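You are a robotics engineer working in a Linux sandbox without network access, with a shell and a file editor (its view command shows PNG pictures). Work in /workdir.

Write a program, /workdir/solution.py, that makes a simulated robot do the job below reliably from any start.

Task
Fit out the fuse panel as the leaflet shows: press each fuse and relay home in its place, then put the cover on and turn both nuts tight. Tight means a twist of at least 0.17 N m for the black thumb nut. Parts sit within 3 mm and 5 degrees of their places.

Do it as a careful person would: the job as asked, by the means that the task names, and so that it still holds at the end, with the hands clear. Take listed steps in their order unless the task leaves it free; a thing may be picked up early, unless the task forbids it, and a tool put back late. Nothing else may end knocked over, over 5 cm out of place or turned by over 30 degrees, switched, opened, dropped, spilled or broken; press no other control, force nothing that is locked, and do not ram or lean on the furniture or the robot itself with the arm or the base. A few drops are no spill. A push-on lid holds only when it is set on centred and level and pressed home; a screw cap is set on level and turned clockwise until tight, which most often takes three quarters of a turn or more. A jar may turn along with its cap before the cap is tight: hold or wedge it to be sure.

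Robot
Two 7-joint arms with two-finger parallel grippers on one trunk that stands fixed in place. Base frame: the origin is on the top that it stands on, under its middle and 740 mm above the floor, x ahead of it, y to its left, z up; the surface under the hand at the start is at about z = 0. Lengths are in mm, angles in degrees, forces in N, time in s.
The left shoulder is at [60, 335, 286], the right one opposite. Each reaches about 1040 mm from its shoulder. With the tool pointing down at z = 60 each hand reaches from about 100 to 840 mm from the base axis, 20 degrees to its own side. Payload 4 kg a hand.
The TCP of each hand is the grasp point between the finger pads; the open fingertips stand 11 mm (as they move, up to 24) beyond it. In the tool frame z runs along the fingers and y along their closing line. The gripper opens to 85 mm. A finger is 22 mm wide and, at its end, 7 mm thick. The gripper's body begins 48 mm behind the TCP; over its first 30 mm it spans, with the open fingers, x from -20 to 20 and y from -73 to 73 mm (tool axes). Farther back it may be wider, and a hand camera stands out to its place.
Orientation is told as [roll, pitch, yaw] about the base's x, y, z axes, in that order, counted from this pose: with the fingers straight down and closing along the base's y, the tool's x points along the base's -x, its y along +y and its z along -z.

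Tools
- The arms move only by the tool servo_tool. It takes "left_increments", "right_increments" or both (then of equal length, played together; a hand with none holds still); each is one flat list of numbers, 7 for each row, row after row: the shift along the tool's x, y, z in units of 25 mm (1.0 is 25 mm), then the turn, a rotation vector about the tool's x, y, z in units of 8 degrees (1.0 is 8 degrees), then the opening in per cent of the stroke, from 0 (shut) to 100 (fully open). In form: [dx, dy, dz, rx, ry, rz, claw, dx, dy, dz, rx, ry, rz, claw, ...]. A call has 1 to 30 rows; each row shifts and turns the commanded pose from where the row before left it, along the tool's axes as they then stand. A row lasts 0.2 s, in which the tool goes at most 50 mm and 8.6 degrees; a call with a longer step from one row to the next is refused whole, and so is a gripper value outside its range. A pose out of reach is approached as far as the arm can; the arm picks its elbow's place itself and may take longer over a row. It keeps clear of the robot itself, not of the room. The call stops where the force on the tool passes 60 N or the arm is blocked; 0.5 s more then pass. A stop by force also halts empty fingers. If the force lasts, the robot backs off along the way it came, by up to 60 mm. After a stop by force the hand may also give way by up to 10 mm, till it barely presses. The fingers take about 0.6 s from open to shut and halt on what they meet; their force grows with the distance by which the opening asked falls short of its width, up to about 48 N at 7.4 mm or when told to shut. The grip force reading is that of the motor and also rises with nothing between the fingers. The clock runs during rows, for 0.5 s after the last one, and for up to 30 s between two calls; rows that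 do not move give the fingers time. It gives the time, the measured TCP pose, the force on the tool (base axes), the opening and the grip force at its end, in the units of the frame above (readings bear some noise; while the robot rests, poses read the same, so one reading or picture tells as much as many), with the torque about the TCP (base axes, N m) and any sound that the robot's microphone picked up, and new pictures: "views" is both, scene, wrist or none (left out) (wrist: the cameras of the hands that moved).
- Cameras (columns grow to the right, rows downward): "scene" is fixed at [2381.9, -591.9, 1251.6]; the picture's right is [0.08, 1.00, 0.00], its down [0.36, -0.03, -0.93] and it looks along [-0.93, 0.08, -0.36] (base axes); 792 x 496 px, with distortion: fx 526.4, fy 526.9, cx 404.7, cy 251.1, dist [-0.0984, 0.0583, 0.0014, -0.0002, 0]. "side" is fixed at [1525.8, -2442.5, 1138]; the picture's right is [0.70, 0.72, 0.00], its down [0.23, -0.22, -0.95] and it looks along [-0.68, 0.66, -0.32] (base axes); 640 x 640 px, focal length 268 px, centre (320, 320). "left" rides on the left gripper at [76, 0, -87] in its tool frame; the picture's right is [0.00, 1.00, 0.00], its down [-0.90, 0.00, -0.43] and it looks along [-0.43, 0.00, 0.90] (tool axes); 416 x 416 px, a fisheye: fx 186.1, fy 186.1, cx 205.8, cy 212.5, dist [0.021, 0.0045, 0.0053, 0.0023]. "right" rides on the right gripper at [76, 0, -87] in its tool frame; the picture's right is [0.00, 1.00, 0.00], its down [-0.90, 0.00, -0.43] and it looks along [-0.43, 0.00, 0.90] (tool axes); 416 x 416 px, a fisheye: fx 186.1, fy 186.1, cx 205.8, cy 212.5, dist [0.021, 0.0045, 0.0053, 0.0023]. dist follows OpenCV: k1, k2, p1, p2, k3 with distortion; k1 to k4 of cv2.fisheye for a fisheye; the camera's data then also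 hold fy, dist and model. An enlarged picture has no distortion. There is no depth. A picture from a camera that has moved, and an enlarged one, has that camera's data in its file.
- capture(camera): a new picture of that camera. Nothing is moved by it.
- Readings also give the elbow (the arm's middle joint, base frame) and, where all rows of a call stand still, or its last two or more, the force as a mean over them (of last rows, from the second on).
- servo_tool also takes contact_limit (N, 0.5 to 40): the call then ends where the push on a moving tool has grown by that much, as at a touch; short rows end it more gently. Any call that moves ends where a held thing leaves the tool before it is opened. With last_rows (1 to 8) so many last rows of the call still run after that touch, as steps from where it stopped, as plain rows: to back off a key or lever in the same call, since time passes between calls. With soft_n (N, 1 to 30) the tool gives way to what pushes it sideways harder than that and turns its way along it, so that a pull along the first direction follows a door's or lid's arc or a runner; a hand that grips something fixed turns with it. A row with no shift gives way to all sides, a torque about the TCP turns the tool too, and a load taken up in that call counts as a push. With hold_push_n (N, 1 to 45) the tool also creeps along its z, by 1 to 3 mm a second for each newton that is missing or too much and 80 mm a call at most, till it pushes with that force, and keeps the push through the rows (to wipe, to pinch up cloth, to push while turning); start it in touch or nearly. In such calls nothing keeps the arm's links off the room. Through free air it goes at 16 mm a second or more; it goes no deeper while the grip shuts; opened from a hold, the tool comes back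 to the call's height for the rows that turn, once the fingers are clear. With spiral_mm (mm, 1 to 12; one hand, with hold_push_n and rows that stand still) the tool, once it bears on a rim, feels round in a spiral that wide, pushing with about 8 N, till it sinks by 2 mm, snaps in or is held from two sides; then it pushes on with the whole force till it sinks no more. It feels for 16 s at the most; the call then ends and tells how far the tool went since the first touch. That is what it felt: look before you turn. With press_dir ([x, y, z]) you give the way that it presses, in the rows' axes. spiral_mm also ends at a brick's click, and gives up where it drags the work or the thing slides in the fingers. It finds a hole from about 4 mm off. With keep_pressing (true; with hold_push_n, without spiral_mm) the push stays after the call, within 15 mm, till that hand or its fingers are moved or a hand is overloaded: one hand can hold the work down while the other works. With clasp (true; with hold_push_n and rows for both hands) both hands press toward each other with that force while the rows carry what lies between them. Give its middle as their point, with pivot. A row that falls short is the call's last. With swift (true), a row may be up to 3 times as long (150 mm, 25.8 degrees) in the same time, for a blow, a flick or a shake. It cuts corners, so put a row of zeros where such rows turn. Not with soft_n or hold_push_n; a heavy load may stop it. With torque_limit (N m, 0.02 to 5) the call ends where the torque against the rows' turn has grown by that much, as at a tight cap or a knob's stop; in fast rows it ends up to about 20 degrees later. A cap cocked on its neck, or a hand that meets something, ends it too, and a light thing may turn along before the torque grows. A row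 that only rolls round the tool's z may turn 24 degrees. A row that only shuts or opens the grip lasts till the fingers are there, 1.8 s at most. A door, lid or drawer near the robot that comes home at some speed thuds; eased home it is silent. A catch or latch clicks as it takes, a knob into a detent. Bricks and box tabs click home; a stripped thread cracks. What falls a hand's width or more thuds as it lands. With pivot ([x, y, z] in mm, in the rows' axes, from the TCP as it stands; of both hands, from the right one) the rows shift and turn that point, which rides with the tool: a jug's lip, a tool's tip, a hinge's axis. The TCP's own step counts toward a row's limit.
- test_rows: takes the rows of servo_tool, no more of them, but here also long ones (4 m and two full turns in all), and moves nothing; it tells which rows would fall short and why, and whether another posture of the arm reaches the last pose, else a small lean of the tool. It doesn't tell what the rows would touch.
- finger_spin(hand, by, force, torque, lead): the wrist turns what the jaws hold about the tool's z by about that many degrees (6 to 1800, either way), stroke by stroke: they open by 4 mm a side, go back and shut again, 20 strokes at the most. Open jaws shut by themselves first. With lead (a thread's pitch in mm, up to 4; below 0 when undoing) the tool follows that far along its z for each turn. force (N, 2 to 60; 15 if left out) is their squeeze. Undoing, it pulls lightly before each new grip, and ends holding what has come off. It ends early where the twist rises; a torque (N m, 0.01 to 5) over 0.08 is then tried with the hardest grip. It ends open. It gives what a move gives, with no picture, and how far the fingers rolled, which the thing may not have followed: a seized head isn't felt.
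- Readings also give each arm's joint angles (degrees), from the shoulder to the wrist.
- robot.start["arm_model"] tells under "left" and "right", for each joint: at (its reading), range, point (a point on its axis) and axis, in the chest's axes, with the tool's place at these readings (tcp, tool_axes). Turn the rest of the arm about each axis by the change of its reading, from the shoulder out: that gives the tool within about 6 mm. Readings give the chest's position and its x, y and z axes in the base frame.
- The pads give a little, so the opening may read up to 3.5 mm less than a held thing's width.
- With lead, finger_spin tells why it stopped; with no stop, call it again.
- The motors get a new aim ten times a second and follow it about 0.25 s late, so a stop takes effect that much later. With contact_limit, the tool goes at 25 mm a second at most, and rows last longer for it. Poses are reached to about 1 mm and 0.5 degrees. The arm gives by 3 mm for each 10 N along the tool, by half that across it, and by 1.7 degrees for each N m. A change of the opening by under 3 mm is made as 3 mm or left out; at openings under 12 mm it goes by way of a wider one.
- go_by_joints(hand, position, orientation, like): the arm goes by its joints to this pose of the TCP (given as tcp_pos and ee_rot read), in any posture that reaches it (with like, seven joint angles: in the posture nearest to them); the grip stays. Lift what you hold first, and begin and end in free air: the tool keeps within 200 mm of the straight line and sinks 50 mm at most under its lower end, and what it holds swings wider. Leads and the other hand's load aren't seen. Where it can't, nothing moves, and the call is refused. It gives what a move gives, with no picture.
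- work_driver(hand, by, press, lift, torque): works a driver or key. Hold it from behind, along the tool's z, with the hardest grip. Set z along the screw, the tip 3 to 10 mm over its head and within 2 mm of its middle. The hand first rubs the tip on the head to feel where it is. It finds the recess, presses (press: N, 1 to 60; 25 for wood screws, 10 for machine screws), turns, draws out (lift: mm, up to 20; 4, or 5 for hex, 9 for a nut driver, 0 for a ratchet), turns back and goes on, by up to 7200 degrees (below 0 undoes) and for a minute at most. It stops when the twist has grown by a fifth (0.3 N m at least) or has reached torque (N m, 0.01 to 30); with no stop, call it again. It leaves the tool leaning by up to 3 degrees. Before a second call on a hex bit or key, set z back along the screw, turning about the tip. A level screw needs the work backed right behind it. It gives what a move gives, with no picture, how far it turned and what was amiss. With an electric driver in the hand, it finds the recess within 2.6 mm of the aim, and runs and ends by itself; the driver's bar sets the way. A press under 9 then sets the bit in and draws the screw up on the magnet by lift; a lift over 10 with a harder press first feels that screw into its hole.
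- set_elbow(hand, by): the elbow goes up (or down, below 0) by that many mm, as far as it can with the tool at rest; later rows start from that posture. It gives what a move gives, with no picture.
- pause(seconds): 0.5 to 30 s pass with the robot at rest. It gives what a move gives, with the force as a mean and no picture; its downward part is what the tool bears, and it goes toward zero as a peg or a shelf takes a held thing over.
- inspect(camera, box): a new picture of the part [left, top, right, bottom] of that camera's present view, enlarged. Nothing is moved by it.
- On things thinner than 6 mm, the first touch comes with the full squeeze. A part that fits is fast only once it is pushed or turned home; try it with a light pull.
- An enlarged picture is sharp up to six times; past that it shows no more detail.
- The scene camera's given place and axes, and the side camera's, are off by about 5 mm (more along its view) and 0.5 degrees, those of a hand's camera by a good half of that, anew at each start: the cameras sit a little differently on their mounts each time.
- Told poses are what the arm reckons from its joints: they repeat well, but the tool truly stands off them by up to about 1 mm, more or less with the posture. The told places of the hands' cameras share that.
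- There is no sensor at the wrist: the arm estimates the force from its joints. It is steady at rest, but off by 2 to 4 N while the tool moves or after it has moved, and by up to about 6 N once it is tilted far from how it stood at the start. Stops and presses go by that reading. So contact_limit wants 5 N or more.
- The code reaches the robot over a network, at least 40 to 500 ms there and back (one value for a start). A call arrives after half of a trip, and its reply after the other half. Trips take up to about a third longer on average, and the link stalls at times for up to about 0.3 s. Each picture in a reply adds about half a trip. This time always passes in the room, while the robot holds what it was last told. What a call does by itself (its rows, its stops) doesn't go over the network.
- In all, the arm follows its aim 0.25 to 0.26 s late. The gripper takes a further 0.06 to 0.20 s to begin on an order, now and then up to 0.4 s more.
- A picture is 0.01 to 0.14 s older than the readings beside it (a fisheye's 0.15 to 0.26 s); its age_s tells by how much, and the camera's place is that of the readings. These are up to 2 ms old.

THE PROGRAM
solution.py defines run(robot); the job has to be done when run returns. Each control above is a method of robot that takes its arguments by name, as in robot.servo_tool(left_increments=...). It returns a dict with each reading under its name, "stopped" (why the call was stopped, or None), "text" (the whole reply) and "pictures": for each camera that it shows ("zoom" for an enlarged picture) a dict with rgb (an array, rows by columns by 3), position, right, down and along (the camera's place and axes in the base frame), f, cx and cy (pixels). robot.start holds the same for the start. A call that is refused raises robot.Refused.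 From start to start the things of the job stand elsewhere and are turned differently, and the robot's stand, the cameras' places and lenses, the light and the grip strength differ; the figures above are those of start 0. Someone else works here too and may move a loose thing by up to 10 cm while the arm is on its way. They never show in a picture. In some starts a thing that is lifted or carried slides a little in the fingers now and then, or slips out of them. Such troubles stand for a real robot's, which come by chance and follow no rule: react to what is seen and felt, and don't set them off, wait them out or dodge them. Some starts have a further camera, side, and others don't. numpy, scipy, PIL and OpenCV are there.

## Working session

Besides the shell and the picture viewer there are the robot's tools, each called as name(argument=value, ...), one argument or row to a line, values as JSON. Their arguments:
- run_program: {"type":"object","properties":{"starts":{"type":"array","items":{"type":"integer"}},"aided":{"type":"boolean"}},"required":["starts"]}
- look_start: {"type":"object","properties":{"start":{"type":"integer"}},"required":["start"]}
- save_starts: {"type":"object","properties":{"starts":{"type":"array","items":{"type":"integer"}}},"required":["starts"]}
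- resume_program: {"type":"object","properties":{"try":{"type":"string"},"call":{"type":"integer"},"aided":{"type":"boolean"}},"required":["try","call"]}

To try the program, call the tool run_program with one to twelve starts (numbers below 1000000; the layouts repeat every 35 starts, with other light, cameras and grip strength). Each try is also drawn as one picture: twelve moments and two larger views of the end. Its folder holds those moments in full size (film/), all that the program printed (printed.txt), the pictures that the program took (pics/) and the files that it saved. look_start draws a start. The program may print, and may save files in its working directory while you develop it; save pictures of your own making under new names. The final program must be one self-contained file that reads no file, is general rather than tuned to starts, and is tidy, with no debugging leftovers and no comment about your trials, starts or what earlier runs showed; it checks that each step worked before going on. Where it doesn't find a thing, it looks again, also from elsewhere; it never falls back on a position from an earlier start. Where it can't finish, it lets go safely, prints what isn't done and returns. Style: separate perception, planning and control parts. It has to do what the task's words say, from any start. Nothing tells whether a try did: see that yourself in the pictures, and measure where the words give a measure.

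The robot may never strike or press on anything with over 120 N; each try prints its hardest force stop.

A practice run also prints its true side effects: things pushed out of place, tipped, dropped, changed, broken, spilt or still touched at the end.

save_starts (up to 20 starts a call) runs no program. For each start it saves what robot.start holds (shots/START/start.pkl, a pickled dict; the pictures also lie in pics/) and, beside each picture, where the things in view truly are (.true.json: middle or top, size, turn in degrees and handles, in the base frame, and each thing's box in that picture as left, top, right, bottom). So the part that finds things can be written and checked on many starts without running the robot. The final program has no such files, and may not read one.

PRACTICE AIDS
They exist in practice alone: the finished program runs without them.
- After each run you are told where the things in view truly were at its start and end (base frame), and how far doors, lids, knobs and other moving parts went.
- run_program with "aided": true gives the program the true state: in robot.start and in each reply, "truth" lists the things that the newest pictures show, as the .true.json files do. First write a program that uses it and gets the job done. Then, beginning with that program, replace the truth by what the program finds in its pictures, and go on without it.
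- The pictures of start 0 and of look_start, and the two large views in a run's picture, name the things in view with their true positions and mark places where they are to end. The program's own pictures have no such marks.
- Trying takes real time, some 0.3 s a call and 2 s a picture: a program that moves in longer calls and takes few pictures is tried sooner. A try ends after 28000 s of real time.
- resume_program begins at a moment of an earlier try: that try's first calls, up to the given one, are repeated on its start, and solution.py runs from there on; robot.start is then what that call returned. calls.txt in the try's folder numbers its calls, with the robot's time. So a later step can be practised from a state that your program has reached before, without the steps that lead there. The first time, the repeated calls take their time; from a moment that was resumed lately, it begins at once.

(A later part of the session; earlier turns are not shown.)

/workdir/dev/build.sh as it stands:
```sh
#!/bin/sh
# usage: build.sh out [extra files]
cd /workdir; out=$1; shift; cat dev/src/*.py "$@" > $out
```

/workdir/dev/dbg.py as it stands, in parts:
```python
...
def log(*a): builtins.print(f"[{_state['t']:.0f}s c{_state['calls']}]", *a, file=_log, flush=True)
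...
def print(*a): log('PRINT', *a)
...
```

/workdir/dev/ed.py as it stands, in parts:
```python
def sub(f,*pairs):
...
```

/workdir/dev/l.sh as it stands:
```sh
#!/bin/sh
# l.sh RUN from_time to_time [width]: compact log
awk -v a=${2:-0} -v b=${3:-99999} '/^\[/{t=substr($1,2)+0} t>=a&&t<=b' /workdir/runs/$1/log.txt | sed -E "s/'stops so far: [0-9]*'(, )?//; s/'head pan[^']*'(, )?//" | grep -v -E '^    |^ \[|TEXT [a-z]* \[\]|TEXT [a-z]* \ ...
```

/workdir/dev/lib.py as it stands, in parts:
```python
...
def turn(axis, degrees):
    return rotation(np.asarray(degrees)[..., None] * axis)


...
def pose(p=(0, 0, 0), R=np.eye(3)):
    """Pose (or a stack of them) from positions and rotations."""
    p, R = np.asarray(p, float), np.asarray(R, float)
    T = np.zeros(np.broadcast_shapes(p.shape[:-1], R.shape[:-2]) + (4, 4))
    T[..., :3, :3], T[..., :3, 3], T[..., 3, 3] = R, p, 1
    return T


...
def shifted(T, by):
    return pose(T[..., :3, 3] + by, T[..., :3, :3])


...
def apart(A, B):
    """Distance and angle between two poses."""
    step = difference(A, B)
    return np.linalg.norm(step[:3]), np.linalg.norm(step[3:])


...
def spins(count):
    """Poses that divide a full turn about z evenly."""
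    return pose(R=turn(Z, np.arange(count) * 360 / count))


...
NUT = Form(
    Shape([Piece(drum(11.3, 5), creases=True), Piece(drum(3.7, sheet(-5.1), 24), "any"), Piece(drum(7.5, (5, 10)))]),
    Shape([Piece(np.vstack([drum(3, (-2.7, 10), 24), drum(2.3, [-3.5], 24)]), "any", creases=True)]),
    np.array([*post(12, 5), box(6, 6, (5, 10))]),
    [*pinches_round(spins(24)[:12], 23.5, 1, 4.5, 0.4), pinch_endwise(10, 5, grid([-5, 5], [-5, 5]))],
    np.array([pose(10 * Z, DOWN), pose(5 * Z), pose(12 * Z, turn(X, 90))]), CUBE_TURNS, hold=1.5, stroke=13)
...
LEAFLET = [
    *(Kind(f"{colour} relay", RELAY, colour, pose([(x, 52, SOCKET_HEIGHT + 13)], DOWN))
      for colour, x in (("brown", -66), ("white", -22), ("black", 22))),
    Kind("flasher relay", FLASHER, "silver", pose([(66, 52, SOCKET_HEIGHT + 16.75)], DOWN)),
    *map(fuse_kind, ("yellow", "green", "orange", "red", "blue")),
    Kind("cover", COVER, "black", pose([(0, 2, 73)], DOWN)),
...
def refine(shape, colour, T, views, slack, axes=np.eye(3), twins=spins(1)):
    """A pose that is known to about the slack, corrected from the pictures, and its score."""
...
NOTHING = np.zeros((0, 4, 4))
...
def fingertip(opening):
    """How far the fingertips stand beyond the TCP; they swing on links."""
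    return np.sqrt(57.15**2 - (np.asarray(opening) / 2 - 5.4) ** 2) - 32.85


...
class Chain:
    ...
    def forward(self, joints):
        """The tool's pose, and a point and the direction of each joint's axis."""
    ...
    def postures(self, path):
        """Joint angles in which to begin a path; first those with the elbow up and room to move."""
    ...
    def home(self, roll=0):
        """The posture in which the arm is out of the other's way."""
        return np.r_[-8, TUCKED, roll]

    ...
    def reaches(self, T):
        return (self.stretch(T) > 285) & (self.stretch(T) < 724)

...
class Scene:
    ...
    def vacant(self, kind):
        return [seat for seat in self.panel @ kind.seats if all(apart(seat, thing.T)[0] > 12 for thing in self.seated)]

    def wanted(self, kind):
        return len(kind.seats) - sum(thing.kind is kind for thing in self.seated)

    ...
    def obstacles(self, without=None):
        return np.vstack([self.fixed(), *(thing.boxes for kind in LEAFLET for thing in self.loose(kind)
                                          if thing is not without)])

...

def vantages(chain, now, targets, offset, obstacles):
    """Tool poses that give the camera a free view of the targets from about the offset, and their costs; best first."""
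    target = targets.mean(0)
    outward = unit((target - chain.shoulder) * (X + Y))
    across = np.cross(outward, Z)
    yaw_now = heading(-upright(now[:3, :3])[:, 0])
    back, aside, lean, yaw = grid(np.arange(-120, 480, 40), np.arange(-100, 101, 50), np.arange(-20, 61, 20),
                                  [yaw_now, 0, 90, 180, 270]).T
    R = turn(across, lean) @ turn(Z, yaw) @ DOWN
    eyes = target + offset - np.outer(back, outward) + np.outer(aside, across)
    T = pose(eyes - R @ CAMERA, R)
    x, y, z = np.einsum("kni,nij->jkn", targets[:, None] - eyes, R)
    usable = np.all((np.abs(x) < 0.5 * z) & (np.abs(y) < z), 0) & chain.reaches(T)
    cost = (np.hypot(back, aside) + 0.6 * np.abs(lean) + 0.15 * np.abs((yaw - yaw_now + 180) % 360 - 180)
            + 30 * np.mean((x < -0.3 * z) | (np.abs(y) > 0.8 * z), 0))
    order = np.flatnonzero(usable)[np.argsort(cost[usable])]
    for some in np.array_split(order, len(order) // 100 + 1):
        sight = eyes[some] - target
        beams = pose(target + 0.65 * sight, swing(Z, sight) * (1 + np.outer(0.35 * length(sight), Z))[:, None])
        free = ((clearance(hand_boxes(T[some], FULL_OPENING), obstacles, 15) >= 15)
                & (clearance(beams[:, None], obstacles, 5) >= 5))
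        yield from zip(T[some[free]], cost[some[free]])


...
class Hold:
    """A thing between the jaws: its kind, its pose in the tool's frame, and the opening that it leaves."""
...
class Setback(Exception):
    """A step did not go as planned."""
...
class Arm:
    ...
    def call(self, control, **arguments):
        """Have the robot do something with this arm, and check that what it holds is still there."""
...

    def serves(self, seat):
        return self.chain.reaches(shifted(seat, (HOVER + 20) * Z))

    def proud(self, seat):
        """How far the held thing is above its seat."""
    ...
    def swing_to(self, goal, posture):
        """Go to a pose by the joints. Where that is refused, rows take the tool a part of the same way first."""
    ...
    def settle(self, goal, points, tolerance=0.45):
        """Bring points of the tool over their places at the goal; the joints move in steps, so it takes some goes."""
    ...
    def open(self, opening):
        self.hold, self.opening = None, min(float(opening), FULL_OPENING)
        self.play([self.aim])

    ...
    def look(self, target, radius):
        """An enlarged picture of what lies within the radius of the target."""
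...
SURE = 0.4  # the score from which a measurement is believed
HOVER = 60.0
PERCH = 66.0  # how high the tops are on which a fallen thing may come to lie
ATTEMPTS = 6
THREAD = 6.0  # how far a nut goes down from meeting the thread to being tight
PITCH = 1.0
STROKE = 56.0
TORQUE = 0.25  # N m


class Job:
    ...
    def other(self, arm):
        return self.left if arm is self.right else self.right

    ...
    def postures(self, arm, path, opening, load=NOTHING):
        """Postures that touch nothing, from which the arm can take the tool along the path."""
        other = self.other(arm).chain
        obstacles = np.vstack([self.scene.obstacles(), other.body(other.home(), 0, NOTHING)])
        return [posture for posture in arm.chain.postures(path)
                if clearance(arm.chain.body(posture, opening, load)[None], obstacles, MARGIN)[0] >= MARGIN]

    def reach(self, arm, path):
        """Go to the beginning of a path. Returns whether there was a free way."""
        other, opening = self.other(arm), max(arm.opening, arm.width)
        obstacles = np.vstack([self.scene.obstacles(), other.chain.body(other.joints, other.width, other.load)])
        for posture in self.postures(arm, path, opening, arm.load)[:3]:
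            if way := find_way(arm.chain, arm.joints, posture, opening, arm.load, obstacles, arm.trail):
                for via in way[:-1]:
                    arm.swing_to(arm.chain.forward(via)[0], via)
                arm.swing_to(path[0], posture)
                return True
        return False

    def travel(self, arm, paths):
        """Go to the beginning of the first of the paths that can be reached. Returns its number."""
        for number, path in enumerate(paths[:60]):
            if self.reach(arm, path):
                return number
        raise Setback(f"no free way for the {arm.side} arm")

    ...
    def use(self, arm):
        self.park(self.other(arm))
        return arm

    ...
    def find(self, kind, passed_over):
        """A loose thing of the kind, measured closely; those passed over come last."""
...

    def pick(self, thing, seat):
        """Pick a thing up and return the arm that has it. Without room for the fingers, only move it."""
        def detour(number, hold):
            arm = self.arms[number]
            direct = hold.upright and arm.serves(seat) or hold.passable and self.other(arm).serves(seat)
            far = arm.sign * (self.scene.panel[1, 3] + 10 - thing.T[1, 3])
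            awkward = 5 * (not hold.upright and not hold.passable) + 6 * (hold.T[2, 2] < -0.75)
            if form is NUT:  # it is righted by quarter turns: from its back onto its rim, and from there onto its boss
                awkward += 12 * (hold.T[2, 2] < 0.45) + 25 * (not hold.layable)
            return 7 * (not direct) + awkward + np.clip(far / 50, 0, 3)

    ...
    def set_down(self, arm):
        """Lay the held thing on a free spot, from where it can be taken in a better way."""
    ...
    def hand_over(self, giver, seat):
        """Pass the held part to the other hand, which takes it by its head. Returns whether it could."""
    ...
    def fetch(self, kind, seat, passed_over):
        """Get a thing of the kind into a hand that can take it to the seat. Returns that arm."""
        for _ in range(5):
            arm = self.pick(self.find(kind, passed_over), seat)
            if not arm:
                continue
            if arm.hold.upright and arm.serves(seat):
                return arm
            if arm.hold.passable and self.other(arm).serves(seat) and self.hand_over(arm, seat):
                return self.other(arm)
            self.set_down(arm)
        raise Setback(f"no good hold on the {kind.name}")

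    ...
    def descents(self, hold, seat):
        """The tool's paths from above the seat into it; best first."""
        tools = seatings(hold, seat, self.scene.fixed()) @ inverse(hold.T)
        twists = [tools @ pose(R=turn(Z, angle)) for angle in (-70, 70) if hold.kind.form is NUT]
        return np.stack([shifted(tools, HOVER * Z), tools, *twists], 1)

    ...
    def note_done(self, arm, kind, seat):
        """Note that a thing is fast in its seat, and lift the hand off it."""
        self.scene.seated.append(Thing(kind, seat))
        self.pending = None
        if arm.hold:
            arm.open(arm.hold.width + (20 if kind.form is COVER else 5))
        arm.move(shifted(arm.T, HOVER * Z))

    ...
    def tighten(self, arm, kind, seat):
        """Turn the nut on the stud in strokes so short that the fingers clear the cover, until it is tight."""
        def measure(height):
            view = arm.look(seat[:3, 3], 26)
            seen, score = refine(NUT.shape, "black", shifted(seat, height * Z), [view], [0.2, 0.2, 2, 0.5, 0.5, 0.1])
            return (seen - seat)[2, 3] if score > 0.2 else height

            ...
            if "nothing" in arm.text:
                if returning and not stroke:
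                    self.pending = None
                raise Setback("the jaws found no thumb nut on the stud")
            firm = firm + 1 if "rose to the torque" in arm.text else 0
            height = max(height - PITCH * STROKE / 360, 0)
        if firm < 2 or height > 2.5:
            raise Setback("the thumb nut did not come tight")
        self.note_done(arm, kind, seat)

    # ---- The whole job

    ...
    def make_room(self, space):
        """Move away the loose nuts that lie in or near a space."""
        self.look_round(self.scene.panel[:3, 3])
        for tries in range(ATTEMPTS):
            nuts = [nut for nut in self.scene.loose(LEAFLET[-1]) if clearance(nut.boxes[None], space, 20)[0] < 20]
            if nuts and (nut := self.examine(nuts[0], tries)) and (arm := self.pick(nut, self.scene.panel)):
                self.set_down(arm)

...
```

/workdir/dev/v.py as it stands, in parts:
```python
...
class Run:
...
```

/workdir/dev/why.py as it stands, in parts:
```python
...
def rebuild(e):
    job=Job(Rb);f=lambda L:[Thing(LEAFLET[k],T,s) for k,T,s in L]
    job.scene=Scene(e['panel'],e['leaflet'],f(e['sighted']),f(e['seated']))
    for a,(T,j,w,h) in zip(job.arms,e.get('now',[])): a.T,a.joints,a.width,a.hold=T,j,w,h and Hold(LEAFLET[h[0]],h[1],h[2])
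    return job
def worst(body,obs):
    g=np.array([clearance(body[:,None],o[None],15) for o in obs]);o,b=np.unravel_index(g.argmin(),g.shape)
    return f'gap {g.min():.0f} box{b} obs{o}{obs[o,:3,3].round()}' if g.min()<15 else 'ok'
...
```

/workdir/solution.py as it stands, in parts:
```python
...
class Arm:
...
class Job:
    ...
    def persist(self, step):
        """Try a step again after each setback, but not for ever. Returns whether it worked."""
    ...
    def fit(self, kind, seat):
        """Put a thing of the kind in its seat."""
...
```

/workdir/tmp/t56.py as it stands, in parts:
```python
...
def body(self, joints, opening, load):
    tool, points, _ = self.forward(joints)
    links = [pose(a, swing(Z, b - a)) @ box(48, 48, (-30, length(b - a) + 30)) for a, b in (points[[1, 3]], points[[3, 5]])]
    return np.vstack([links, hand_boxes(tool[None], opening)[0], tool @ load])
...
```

```bash
cd /workdir; sed -n 125,222p dev/src/b_models.py; dev/l.sh 051_start182 2742 2852 170 | grep "settle"; grep -c "shut on nothing" runs/0[345]*/log.txt | grep -v ":0"
```

```text
    frame: np.ndarray
    width: float
    contacts: np.ndarray
    share: float


def pinches_round(frames, width, x, z, share):
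    contacts = grid(np.linspace(*extent(x), 7), [0], np.linspace(*extent(z), 9))
    return [Pinch(frame, width, contacts, share) for frame in frames]


def pinch_endwise(body, pins, tips, share=0.7):
    frame = pose(pins / 2 * Z, turn(X, 90))
    return Pinch(frame, body + pins, np.c_[tips, np.zeros(len(tips))] @ frame[:3, :3], share)


@dataclass(eq=False)
class Form:
    """The build of a thing. Its frame lies in the middle of what the fingers hold, with z into its seat."""
    shape: Shape
    socket: Shape  # what shows of its empty seat
    boxes: np.ndarray
    pinches: list
    rests: np.ndarray  # the poses in which it lies on a level top, but for its heading
    twins: np.ndarray  # turns that leave it looking nearly the same
    hold: float  # z down to which the fingertips reach when it is put in place
    stroke: float  # how far it goes down from meeting its seat to being home
    ways: int = 1  # in how many headings it fits its seat

    @cached_property
    def radius(self):
        return length(place(self.boxes, cuboid(1, 1, 1))).max()


def pin_pieces(layout, z, width, reach, colour):
    return [Piece(blade((*at, z), yaw, width, reach), colour) for at, yaw in layout]


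def socket_shape(layout, z, plate, slot):
    holes = [place(pose((*at, 0), turn(Z, yaw)), cuboid(slot / 2, 1, sheet(z))) for at, yaw in layout]
    return Shape([Piece(corners, "any") for corners in [cuboid(*plate, sheet(z)), *holes]], 120, 1, solid=False)


FUSE_PINS = [((-8.3, 0), 0), ((8.3, 0), 0)]
RELAY_PINS = [((0, -8.4), 90), ((-8.4, 0), 90), ((8.4, 0), 90), ((0, 8.4), 0)]
FLASHER_PINS = [((0, -8.4), 0), ((-8.4, 2), 90), ((8.4, 2), 90)]
CUBE_TURNS = pose(R=Rotation.create_group("O").as_matrix())

FUSE = Form(
    Shape([Piece(cuboid(14.1, 3.95, (-10.3, -7.8)), rounding=0.5, creases=True),
           Piece(cuboid(13.5, 3.4, (-7.8, 10.3)), rounding=0.5, creases=True),
           *pin_pieces(FUSE_PINS, 10.8, 8, 12.7, "any")]),
    socket_shape(FUSE_PINS, 10.8, (14.35, 3.3), 9.2),
    np.array([box(14.6, 4.45, 10.8), box(12.3, 0.4, (10.8, 23.5))]),
    [*pinches_round(spins(4)[1:2], 29.2, 4, 10, 0.18), *pinches_round(spins(1), 8.9, 14, 10, 0.25),
     pinch_endwise(21.6, 12.7, [(-7, 0), (7, 0)], 0.52)],
    pose(np.outer([4.45, 14.6, 10.8, 23.5], Z), [turn(X, 90), turn(Y, 90), np.eye(3), DOWN]),
    CUBE_TURNS, hold=5.2, stroke=12.7, ways=2)
RELAY = Form(
    Shape([Piece(cuboid(13, 13, 12), rounding=1, creases=True), *pin_pieces(RELAY_PINS, 13, 6.3, 11.5, "brass")], 120),
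    socket_shape(RELAY_PINS, 13, (13.9, 13.9), 7.4),
    np.array([box(14, 14, 13), box(8.8, (-11.5, 8.8), (13, 24.5))]),
    [*pinches_round(spins(4)[:2], 28, 13, 12, 0.15), pinch_endwise(26, 11.5, [at for at, _ in RELAY_PINS])],
    np.array([*pose(14 * Z, turn(X, 90)) @ spins(4), pose(13 * Z), pose(24.5 * Z, DOWN)]),
    CUBE_TURNS, hold=4, stroke=11.5)
FLASHER = Form(
    Shape([Piece(drum(13.9, (-15.75, 13)), rounding=1, creases=True), Piece(drum(14.9, (14.25, 16.25)), "any", 0.5),
           *pin_pieces(FLASHER_PINS, 16.75, 6.3, 11.5, "brass")], 120),
    socket_shape(FLASHER_PINS, 16.75, (13.9, 13.9), 7.4),
    np.array([*post(15, 16.75), box(8.8, (-8.8, 5.2), (16.75, 28.25))]),
    [*pinches_round(spins(36)[:18], 30, 2, 14, 0.35), pinch_endwise(33.5, 11.5, [at for at, _ in FLASHER_PINS])],
    np.array([*pose(15.4 * Z, turn(X, 90)) @ spins(6), pose(16.75 * Z), pose(28.25 * Z, DOWN)]),
    spins(24), hold=3, stroke=11.5)
NUT = Form(
    Shape([Piece(drum(11.3, 5), creases=True), Piece(drum(3.7, sheet(-5.1), 24), "any"), Piece(drum(7.5, (5, 10)))]),
    Shape([Piece(np.vstack([drum(3, (-2.7, 10), 24), drum(2.3, [-3.5], 24)]), "any", creases=True)]),
    np.array([*post(12, 5), box(6, 6, (5, 10))]),
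    [*pinches_round(spins(24)[:12], 23.5, 1, 4.5, 0.4), pinch_endwise(10, 5, grid([-5, 5], [-5, 5]))],
    np.array([pose(10 * Z, DOWN), pose(5 * Z), pose(12 * Z, turn(X, 90))]), CUBE_TURNS, hold=1.5, stroke=13)
COVER = Form(
    Shape([Piece(cuboid(27.5, 5.6, 7), "any", rounding=2), Piece(cuboid(91.5, 77.5, sheet(9)), "any"),
           *(Piece(cuboid(17.2, 13, sheet(55)) + x * X, "any") for x in (-108.7, 108.7)),
           *(Piece(drum(3.6, sheet(55), 24) + x * X, "any") for x in (-114, 114))], 300, solid=False),
    None,
    np.array([box(30, 8, 9), box(91.5, 77.5, (9, 59)), box(126, 13, (55, 59))]),
    [*pinches_round(spins(1), 16, 10, 8, 0.4), *pinches_round(spins(4)[1:2], 60, 7, 8, 0.5)],
    pose(59 * Z, DOWN)[None], spins(1), hold=6, stroke=17.5, ways=2)
HOOD = np.array([box(91.5, 77.5, (9, 73))])  # from the top of the seated cover down to the table
PLUGS = FUSE, RELAY, FLASHER

# The panel's frame lies on the table under the middle of its inner row of fuses.
SOCKET_HEIGHT = 24
STUDS = pose([(-114, 2, 0), (114, 2, 0)])
FIXTURES = np.array([
    box(128, (-80, 84), (0, 4)), box(87.5, (-72.5, 76.5), (0, SOCKET_HEIGHT)),
    *(stud @ solid for stud in STUDS for solid in (*post(10, (0, 14)), box(3, 3, (0, 31.5)))),
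    box((-334, -164), (-76.5, 15), (0, 17)), box((-345, -154), (-76.5, 15), (0, 3)),
    box((-339, -163), (50.5, 90.5), (0, 16)), box((-349.5, -153), (50.5, 90.5), (0, 3))])
[2744s c1359] settle [643.9 -89.4 56.9]
[2752s c1361] settle [643.9 -89.4 56.8]
[2773s c1376] settle [643.9 -89.4 56.5]
[2781s c1378] settle [643.9 -89.4 56.4]
[2790s c1380] settle [643.9 -89.4 56.2]
[2798s c1382] settle [643.9 -89.4 56.1]
[2807s c1384] settle [643.9 -89.4 55.9]
[2830s c1399] settle [643.9 -89.4 56.1]
[2838s c1401] settle [643.9 -89.4 56. ]
runs/049_start163/log.txt:1
runs/051_start182/log.txt:8
```

```bash
cd /workdir/dev; python v.py /workdir/keep/051_start182 245,246,252,266,271,276 0.6 3
```

```text
(no output)
```

View /workdir/tmp/a.png

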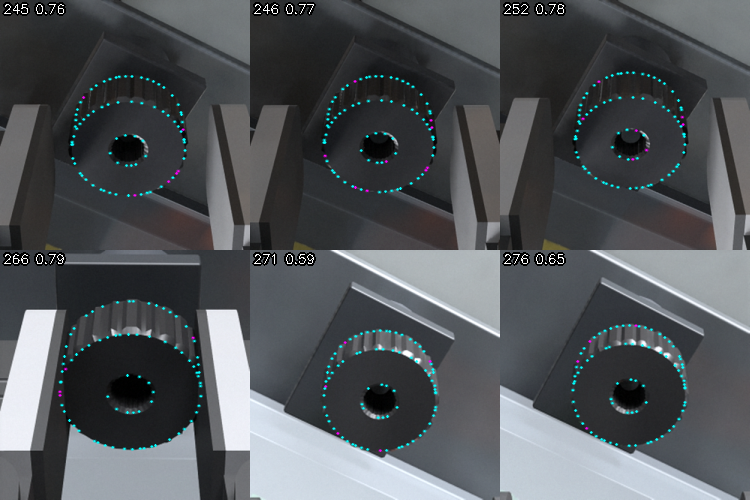

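```bash
cd /workdir; cat dev/ed.py; cat > tmp/e.py <<'E'
from ed import *
sub('f_job',
'''                for via in way[:-1]:
                    arm.swing_to(arm.chain.forward(via)[0], via)
''','''                for via in in_legs([arm.joints, *way], LOADED_LEG if arm.hold else 360)[:-1]:
                    arm.swing_to(arm.chain.forward(via)[0], via)
''',
'''ATTEMPTS = 6
''','''LOADED_LEG = 75.0  # degrees; on a longer leg with a load, the robot may choose a route of its own
ATTEMPTS = 6
''',
'''STROKE = 56.0
''','''STROKE = 56.0
BITE = 3.5  # how far the fingertips can reach past the middle of a tight nut before the knuckles near the cover
''',
'''    def reach(self, arm, path):
''','''    def serves(self, arm, seat):
        """Whether the arm can bring its hand down over a seat."""
        return any(self.postures(arm, [T], 0) for T in shifted(seat, (HOVER + 20) * Z) @ spins(2))

    def reach(self, arm, path):
''',
'''    def pick(self, thing, seat):
        """Pick a thing up and return the arm that has it. Without room for the fingers, only move it."""
''','''    def pick(self, thing, fitters):
        """Pick a thing up for one of the fitters and return the arm that has it. Without room for that, move it."""
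''',
'''hold.upright and arm.serves(seat) or hold.passable and self.other(arm).serves(seat)''',
'''hold.upright and arm in fitters or hold.passable and self.other(arm) in fitters''',
('''        for _ in range(5):
            arm = self.pick(''','''        raise Setback(f"no good hold'''),
'''        fitters = [arm for arm in self.arms if self.serves(arm, seat)]
        for _ in range(5):
            arm = self.pick(self.find(kind, passed_over), fitters)
            if not arm:
                continue
            if arm.hold.upright and arm in fitters:
                return arm
            if arm.hold.passable and self.other(arm) in fitters:
                if self.hand_over(arm, seat):
                    return self.other(arm)
                if arm in fitters:
                    fitters = [arm]
            self.set_down(arm)
''',
'''self.pick(nut, self.scene.panel)''','''self.pick(nut, self.arms)''',
('''        def measure(height):''','''        self.note_done(arm, kind, seat)

    # ---- The whole'''),
'''        def measure():
            view = arm.look(seat[:3, 3], 26)
            seen, score = refine(NUT.shape, "black", shifted(seat, 2 * Z), [view], [0.2, 0.2, 3, 0.5, 0.5, 0.1])
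            return (seen - seat)[2, 3] if score > SURE else None

        grip = seat @ pose((BITE - fingertip(NUT.pinches[0].width)) * Z, turn(Z, -STROKE / 2))
        firm, in_doubt = 0, False
        if apart(arm.T, grip)[0] > 20:
            self.use(arm).open(NUT.pinches[0].width + 10)
            self.travel(arm, [[shifted(grip, HOVER * Z), grip, grip @ pose(R=turn(Z, STROKE))]])
            in_doubt = measure() is None
        for stroke in range(int(2 * THREAD / PITCH * 360 / STROKE)):
            arm.settle(grip, fingertip(0) * Z, tolerance=0.8)
            if firm == 2:
                break
            arm.call(arm.robot.finger_spin, hand=arm.side, by=STROKE, torque=TORQUE, lead=PITCH)
            arm.aim = arm.T
            if "nothing" in arm.text:
                if in_doubt and not stroke:
                    self.pending = None
                raise Setback("the jaws got no hold of a thumb nut on the stud")
            firm = firm + 1 if "rose to the torque" in arm.text else 0
        if firm < 2 or (measure() or 0) > 2.5:
            raise Setback("the thumb nut did not come tight")
''')
sub('e_arm','''    def serves(self, seat):
        return self.chain.reaches(shifted(seat, (HOVER + 20) * Z))

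''','')
sub('d_plan','''def vantages(chain''','''def in_legs(way, longest):
    """The postures after the first, with more in between so that no joint turns farther than that in one leg."""
    return np.vstack([np.linspace(a, b, int(np.abs(b - a).max() / longest) + 2)[1:] for a, b in zip(way, way[1:])])


def vantages(chain''')
E
dev/py tmp/e.py; dev/build.sh dev/lib.py; grep -n -A22 "def fetch" dev/src/f_job.py | tail -8; grep -n -A4 'did not come tight' dev/src/f_job.py
cat > tmp/t57.py <<'E'
from why import *
import glob,time
seen=set()
for d in sorted(glob.glob('/workdir/runs/0[45]*_start*'),reverse=True):
    s=int(d.split('start')[-1])
    if s%35 in seen: continue
    try: S=[e for e in Run(d).events if e['tag']=='state']
    except Exception: continue
    if len(S)<19: continue
    seen.add(s%35);out=''
    for e in S[:19]:
        job=rebuild(e)
        kind=next(k for k in LEAFLET if job.scene.wanted(k));seat=job.scene.vacant(kind)[0]
        new=[job.serves(a,seat) for a in job.arms];old=[a.chain.reaches(shifted(seat,80*Z)) for a in job.arms]
        out+={(1,1):'b',(1,0):'r',(0,1):'l',(0,0):'-'}[tuple(map(int,new))].upper() if new!=old else {(1,1):'b',(1,0):'r',(0,1):'l',(0,0):'-'}[tuple(map(int,new))]
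    print(s%35,out,job.scene.panel[:2,3].round(),end=' | ',flush=True)
E
cd dev; ./py ../tmp/t57.py
```

```text
def sub(f,*pairs):
    f='/workdir/dev/src/'+f+'.py' if '/' not in f else f
    s=open(f).read()
    for a,b in zip(pairs[::2],pairs[1::2]):
        if isinstance(a,tuple):
            assert s.count(a[0])==1,(s.count(a[0]),a[0]);i=s.index(a[0]);j=s.index(a[1],i+1) if a[1] else len(s);s=s[:i]+b+s[j:]
        else:
            assert s.count(a)==1,(s.count(a),a);s=s.replace(a,b)
    open(f,'w').write(s)
342-        raise Setback(f"no good hold on the {kind.name}")
343-
344-    # ---- Fitting
345-
346-    def descents(self, hold, seat):
347-        """The tool's paths from above the seat into it; best first."""
348-        tools = seatings(hold, seat, self.scene.fixed()) @ inverse(hold.T)
349-        twists = [tools @ pose(R=turn(Z, angle)) for angle in (-70, 70) if hold.kind.form is NUT]
468:            raise Setback("the thumb nut did not come tight")
469-        self.note_done(arm, kind, seat)
470-
471-    # ---- The whole job
472-
13 bbbbbbbbbbbbrbbbbbr [581. -40.] | 11 bbbbbbbBbrbbrbbrbbr [580. -90.] | 10 bbbbbbbbbbbbBbbbbbB [530. -91.] | 7 bbbbbbbbbbbbBbbbbbB [529. -91.] | 5 bbbbbbbbbbbbrbbbbbr [580. -40.] | 3 bbbbbbbbbbbbrbbbbbr [580. -40.] | 25 bbbbbbbbbbbbbbbbbbb [480. -41.] | 24 bbbbbbbBbrbbrbbrbbr [580. -90.] | 18 bbbbbbbbbbbbrbbbbbr [580. -40.] | 14 bbbbbbbbbbbbrbbbbbr [580. -40.] | 6 bbbbbbbbbbbbrbbbbbr [580. -40.] | 1 bbbbbbbbbbbbBbbbbbB [530. -90.] | 31 bbbbbbbbbbbbrbbbbbr [580. -40.] | 30 bbbbbbbbbbbbBbbbbbr [580. -39.] | 28 bbbbbbbBbrbbrbbrbbr [579. -89.] | 26 bbbbbbbbbbbbBbbbbbr [579. -40.] | 23 bbbbbbbbbbbbrbbbbbr [580. -41.] | 21 bbbbbbbbbbbbBbbbbbr [579. -40.] | 19 bbbbbbbbbbbbBbbbbbr [580. -40.] | 16 bbbbbbbbbbbbrbbbbbr [580. -41.] | 15 bbbbbbbbbbbbBbbbbbB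 [530. -90.] | 8 bbbbbbbbbbbbBbbbbbr [580. -39.] | 4 bbbbbbbbbbbbBbbbbbB [531. -89.] | 2 bbbbbbbbbbbbrbbbbbr [580. -40.] | 0 bbbbbbbbbbbbrbbbbbr [581. -40.] | 33 bbbbbbbBbrbbrbbrbbr [579. -89.] | 32 bbbbbbbbbbbbBbbbbbr [580. -40.] | 29 bbbbbbbbbbbbrbbbbbr [580. -40.] | 22 bbbbbbbBbrbbrbbrbbr [581. -90.] | 12 bbbbbbbBbrbbrbbrbbr [579. -90.] | 9 bbbbbbbbbbbbBbbbbbB [530. -90.] | 34 bbbbbbbbbbbbrbbbbbr [580. -40.] | 27 bbbbbbbbbbbbBbbbbbr [580. -40.] | 20 bbbbbbbbbbbbBbbbbbr [580. -40.] | 17 bbbbbbbbbbbbbbbbbbb [480. -40.] | 
```

```bash
cd /workdir/dev; cat > ../tmp/t58.py <<'E'
from why import *
r=Run('/workdir/keep/051_start184')
S=[e for e in r.events if e['tag']=='state']
e=S[13];job=rebuild(e);kind=[k for k in LEAFLET if k.name=='red fuse'][0];seat=job.scene.vacant(kind)[0]
L=job.left;o=job.right.chain
print(job.serves(L,seat))
obs=np.vstack([job.scene.obstacles(),o.body(o.home(),0,NOTHING)]);print(len(obs))
hold=Hold(kind,pose((0,0,19.3)),8.9)
for P in job.descents(hold,seat):
    print(len(job.postures(L,P,9)))
    for p in L.chain.postures(P): print(p.round(),worst(L.chain.body(p,9,NOTHING),obs))
E
./py ../tmp/t58.py
```

```text
False
96
0
[46. 57.  2. 51. -2. 73. 45.] gap 5 box0 obs60[354. 278. 111.]
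[ 35.  60. -29.  50.  26.  75.  32.] gap 2 box0 obs60[354. 278. 111.]
[ 58.  59.  33.  52. -29.  76.  58.] gap 3 box0 obs60[354. 278. 111.]
[ 26.  71. -70.  49.  63.  88.  18.] gap -8 box0 obs60[354. 278. 111.]
[ 68.  69.  71.  52. -62.  89.  71.] gap 2 box0 obs60[354. 278. 111.]
0
[  46.   57.    2.   51.   -2.   73. -135.] gap 5 box0 obs60[354. 278. 111.]
[  58.   59.   33.   52.  -29.   76. -122.] gap 3 box0 obs60[354. 278. 111.]
[  35.   60.  -29.   50.   26.   75. -148.] gap 2 box0 obs60[354. 278. 111.]
[  68.   69.   71.   52.  -62.   89. -109.] gap 2 box0 obs60[354. 278. 111.]
[  26.   71.  -70.   49.   63.   88. -162.] gap -8 box0 obs60[354. 278. 111.]
```

```bash
cd /workdir; cat > tmp/x.py <<'E'

def _run(robot):
    job = Job(robot)
    job.persist(job.prepare)
    _n = Arm.note
    def note(self, reply):
        _n(self, reply)
        if 'fingers rolled' in reply['text']: log('   SPIN', self.T[:3, 3], self.force, reply[self.side + '_wrist_torque'])
    Arm.note = note
    for kind in LEAFLET[-2:]:
        for seat in job.scene.vacant(kind): job.fit(kind, seat)
E
dev/build.sh solution.py dev/dbg.py tmp/x.py
```

```text
(no output)
```

run_program(
  starts=[182,163,187],
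)

```text
start 182: the program ran to its end; ended at 1223 s after 460 calls; force stops 0; side effects: none; picture: runs/054_start182/film.png
truly, at the start (base frame, mm): panel cover middle [816.0, -237.0, 34.0], turned 22.0 degrees; yellow blade fuse middle [368.0, -187.0, 4.0], turned -89.0 degrees; yellow blade fuse middle [161.0, -171.0, 4.0], turned 26.0 degrees; yellow blade fuse middle [165.0, -30.0, 5.0], turned -172.0 degrees; yellow blade fuse middle [337.0, 20.0, 4.0], turned 163.0 degrees; green blade fuse middle [323.0, 81.0, 4.0], turned -11.0 degrees; green blade fuse middle [406.0, -168.0, 9.0], turned -90.0 degrees; green blade fuse middle [394.0, 30.0, 4.0], turned 81.0 degrees; orange blade fuse middle [419.0, -49.0, 8.0], turned -51.0 degrees; orange blade fuse middle [356.0, -274.0, 4.0], turned 126.0 degrees; red blade fuse middle [221.0, 67.0, 4.0], turned -162.0 degrees; blue blade fuse middle [452.0, -263.0, 4.0], turned -111.0 degrees; blue blade fuse middle [641.0, -21.0, 8.0], turned -60.0 degrees; brown relay middle [480.0, 44.0, 14.0], turned 37.0 degrees; white relay middle [476.0, -193.0, 14.0], turned 32.0 degrees; black relay middle [302.0, -57.0, 14.0], turned -45.0 degrees
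truly, at the end (base frame, mm): panel cover middle [530.0, -88.0, 48.0], turned -180.0 degrees; yellow blade fuse middle [368.0, -187.0, 4.0], turned -89.0 degrees; yellow blade fuse middle [161.0, -171.0, 4.0], turned 26.0 degrees; yellow blade fuse middle [165.0, -30.0, 5.0], turned -172.0 degrees; yellow blade fuse middle [337.0, 20.0, 4.0], turned 163.0 degrees; green blade fuse middle [323.0, 81.0, 4.0], turned -11.0 degrees; green blade fuse middle [406.0, -168.0, 9.0], turned -90.0 degrees; green blade fuse middle [394.0, 30.0, 4.0], turned 81.0 degrees; orange blade fuse middle [419.0, -49.0, 8.0], turned -51.0 degrees; orange blade fuse middle [356.0, -274.0, 4.0], turned 126.0 degrees; red blade fuse middle [221.0, 67.0, 4.0], turned -162.0 degrees; blue blade fuse middle [452.0, -263.0, 4.0], turned -111.0 degrees; blue blade fuse middle [641.0, -21.0, 8.0], turned -60.0 degrees; brown relay middle [480.0, 44.0, 14.0], turned 37.0 degrees; white relay middle [476.0, -193.0, 14.0], turned 32.0 degrees; black relay middle [302.0, -57.0, 14.0], turned -45.0 degrees

start 163: the program ran to its end; ended at 1189 s after 459 calls; force stops 0; side effects: none; picture: runs/054_start163/film.png
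truly, at the start (base frame, mm): panel cover middle [891.0, 93.0, 34.0], turned -95.0 degrees; yellow blade fuse middle [349.0, -4.0, 4.0], turned -10.0 degrees; yellow blade fuse middle [473.0, -44.0, 21.0], turned -58.0 degrees; yellow blade fuse middle [144.0, 7.0, 4.0], turned 137.0 degrees; yellow blade fuse middle [303.0, -250.0, 4.0], turned 3.0 degrees; green blade fuse middle [333.0, -308.0, 4.0], turned 155.0 degrees; green blade fuse middle [250.0, 134.0, 4.0], turned -65.0 degrees; green blade fuse middle [164.0, -69.0, 4.0], turned 1.0 degrees; orange blade fuse middle [444.0, -143.0, 4.0], turned 10.0 degrees; orange blade fuse middle [563.0, -230.0, 4.0], turned 58.0 degrees; red blade fuse middle [447.0, -3.0, 8.0], turned -180.0 degrees; blue blade fuse middle [494.0, 113.0, 4.0], turned 80.0 degrees; blue blade fuse middle [754.0, -166.0, 4.0], turned -62.0 degrees; brown relay middle [374.0, 103.0, 14.0], turned -89.0 degrees; white relay middle [259.0, 239.0, 14.0], turned 29.0 degrees; black relay middle [430.0, 147.0, 14.0], turned 87.0 degrees
truly, at the end (base frame, mm): panel cover middle [581.0, -38.0, 48.0], turned 180.0 degrees; yellow blade fuse middle [349.0, -4.0, 4.0], turned -10.0 degrees; yellow blade fuse middle [468.0, -76.0, 8.0], turned 75.0 degrees; yellow blade fuse middle [144.0, 7.0, 4.0], turned 137.0 degrees; yellow blade fuse middle [303.0, -250.0, 4.0], turned 3.0 degrees; green blade fuse middle [333.0, -308.0, 4.0], turned 155.0 degrees; green blade fuse middle [250.0, 134.0, 4.0], turned -65.0 degrees; green blade fuse middle [164.0, -69.0, 4.0], turned 1.0 degrees; orange blade fuse middle [444.0, -143.0, 4.0], turned 10.0 degrees; orange blade fuse middle [563.0, -230.0, 4.0], turned 58.0 degrees; red blade fuse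 middle [447.0, -3.0, 8.0], turned -180.0 degrees; blue blade fuse middle [494.0, 113.0, 4.0], turned 80.0 degrees; blue blade fuse middle [754.0, -166.0, 4.0], turned -62.0 degrees; brown relay middle [374.0, 103.0, 14.0], turned -89.0 degrees; white relay middle [259.0, 239.0, 14.0], turned 29.0 degrees; black relay middle [430.0, 147.0, 14.0], turned 87.0 degrees

start 187: the program ran to its end; ended at 1248 s after 484 calls; force stops 0; side effects: none; picture: runs/054_start187/film.png
truly, at the start (base frame, mm): panel cover middle [930.0, -132.0, 34.0], turned 83.0 degrees; yellow blade fuse middle [414.0, -334.0, 4.0], turned -149.0 degrees; yellow blade fuse middle [200.0, -234.0, 4.0], turned -26.0 degrees; yellow blade fuse middle [505.0, 52.0, 4.0], turned -17.0 degrees; yellow blade fuse middle [476.0, -232.0, 4.0], turned -50.0 degrees; green blade fuse middle [168.0, -33.0, 4.0], turned 8.0 degrees; green blade fuse middle [598.0, -254.0, 4.0], turned 69.0 degrees; green blade fuse middle [349.0, -216.0, 4.0], turned 167.0 degrees; orange blade fuse middle [220.0, 73.0, 4.0], turned -18.0 degrees; orange blade fuse middle [439.0, -102.0, 7.0], turned 0.0 degrees; red blade fuse middle [359.0, 55.0, 4.0], turned 124.0 degrees; blue blade fuse middle [746.0, 10.0, 4.0], turned 96.0 degrees; blue blade fuse middle [186.0, -103.0, 4.0], turned 28.0 degrees; brown relay middle [583.0, 52.0, 14.0], turned 61.0 degrees; white relay middle [428.0, 83.0, 14.0], turned -4.0 degrees; black relay middle [537.0, -262.0, 14.0], turned -72.0 degrees
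truly, at the end (base frame, mm): panel cover middle [581.0, -88.0, 48.0], turned 180.0 degrees; yellow blade fuse middle [414.0, -334.0, 4.0], turned -149.0 degrees; yellow blade fuse middle [200.0, -234.0, 4.0], turned -26.0 degrees; yellow blade fuse middle [505.0, 52.0, 4.0], turned -17.0 degrees; yellow blade fuse middle [476.0, -232.0, 4.0], turned -50.0 degrees; green blade fuse middle [168.0, -33.0, 4.0], turned 8.0 degrees; green blade fuse middle [598.0, -254.0, 4.0], turned 69.0 degrees; green blade fuse middle [349.0, -216.0, 4.0], turned 167.0 degrees; orange blade fuse middle [220.0, 73.0, 4.0], turned -18.0 degrees; orange blade fuse middle [439.0, -102.0, 7.0], turned 0.0 degrees; red blade fuse middle [359.0, 55.0, 4.0], turned 124.0 degrees; blue blade fuse middle [746.0, 10.0, 4.0], turned 96.0 degrees; blue blade fuse middle [186.0, -103.0, 4.0], turned 28.0 degrees; brown relay middle [583.0, 52.0, 14.0], turned 61.0 degrees; white relay middle [428.0, 83.0, 14.0], turned -4.0 degrees; black relay middle [537.0, -262.0, 14.0], turned -72.0 degrees
```

```bash
cd /workdir; python dev/s.py 054 '*' 900; for s in 182 163 187; do grep SPIN runs/054_start$s/log.txt | awk 'NR%12==1' | tr -s ' ' | cut -c1-110; grep -A4 "rose to" runs/054_start$s/log.txt | grep refine | tr -s ' '; done
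```

```text
054_start163 [1188s c458] S.l
   [219s c132|cover] the cover is no longer where it was.lld..
054_start182 [1221s c459] S.ld
   [291s c159|cover] the right jaws shut to 0.0 mm on the cover.ll..@
054_start187 [1247s c483] S.ld.d.d
[439s c245] SPIN [415.5 -89.3 48.4] [-0.8 0.4 0.2] [0.0, -0.05, -0.16]
[542s c269] SPIN [415. -89.5 48.7] [-1. -0.1 -0.5] [-0.04, 0.02, -0.2]
[646s c294] SPIN [415.5 -89.5 48.4] [-1.4 -0.7 -0.3] [0.08, -0.06, -0.04]
[753s c321] SPIN [416. -89.6 49.1] [-1.5 0.4 0.4] [-0.17, -0.11, -0.25]
[934s c386] SPIN [643.3 -88.5 48.7] [-1.5 -0.2 -0.4] [0.04, 0.08, -0.13]
[1038s c412] SPIN [644. -89.6 49.3] [-1.6 -0.6 -0.9] [0.14, 0.02, -0.19]
[1147s c441] SPIN [643.1 -88.5 48.7] [-1. -0.7 -0.1] [0.07, 0.02, -0.06]
[792s c331] refine v 105 [-0.03 0.08 -1.5 -0.01 -0.04 0. ] 0.19
[1221s c459] refine v 113 [-0.03 0.08 -2.3 0.01 -0.09 -0. ] 0.75
[423s c245] SPIN [465.63 -38.63 48.8 ] [-1.3 -0.8 -0.5] [0.09, -0.29, -0.04]
[524s c269] SPIN [465.23 -39.63 49.2 ] [-1.5 0.1 0.4] [0.04, -0.32, 0.19]
[628s c295] SPIN [466.03 -38.93 48.7 ] [-1.2 -0.4 -0.1] [0.1, -0.13, 0.01]
[729s c321] SPIN [465.73 -38.53 49.2 ] [-0.9 -0.3 0.5] [0.18, -0.26, 0.08]
[896s c387] SPIN [694.5 -39.4 48.6] [0.7 0. 2. ] [-0.12, 0.08, 0.08]
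[1000s c414] SPIN [695. -38.9 49.4] [0.6 0.6 1. ] [-0.12, -0.06, 0.01]
[1102s c439] SPIN [694.5 -37.9 48.8] [-0.4 -0.5 2.3] [0.03, -0.23, 0.07]
[768s c331] refine v 102 [ 0.04 -0.07 -1.34 -0.02 0.04 0. ] 0.72
[1188s c458] refine v 110 [-0.04 0.1 -1.61 0.01 -0.07 -0. ] 0.68
[425s c237] SPIN [465.1 -87.2 48.7] [-1.3 -0.1 0.6] [-0.04, -0.18, -0.06]
[527s c263] SPIN [464.9 -87. 48.9] [-0.4 0.3 1.1] [-0.16, 0.03, -0.04]
[629s c289] SPIN [465.4 -87.6 48.6] [0.2 0.9 1.4] [-0.52, -0.04, -0.07]
[732s c317] SPIN [465. -87. 48.8] [ 0.4 -0.2 0.6] [0.11, 0.01, -0.01]
[964s c407] SPIN [694.8 -87.9 49. ] [ 0.1 0.6 -0.4] [-0.02, 0.2, 0.0]
[1069s c434] SPIN [694.6 -87.8 49.1] [ 0.8 -0.2 0. ] [0.02, 0.22, -0.02]
[1175s c465] SPIN [694.6 -87.8 49.3] [ 0. -0.2 -0.2] [-0.17, 0.38, -0.03]
[770s c326] refine v 90 [ 0.04 -0.12 -1.6 0.05 0.07 -0. ] 0.69
[1247s c483] refine v 102 [-0.01 0.03 -1.86 0.06 -0.1 -0. ] 0.83
```

```bash
cd /workdir; dev/build.sh solution.py dev/dbg.py; df -h /workdir | tail -1; rm -rf runs/04[1-5]*/pics
```

```text
/dev/vda        252G  7.8G   74G  10% /
```

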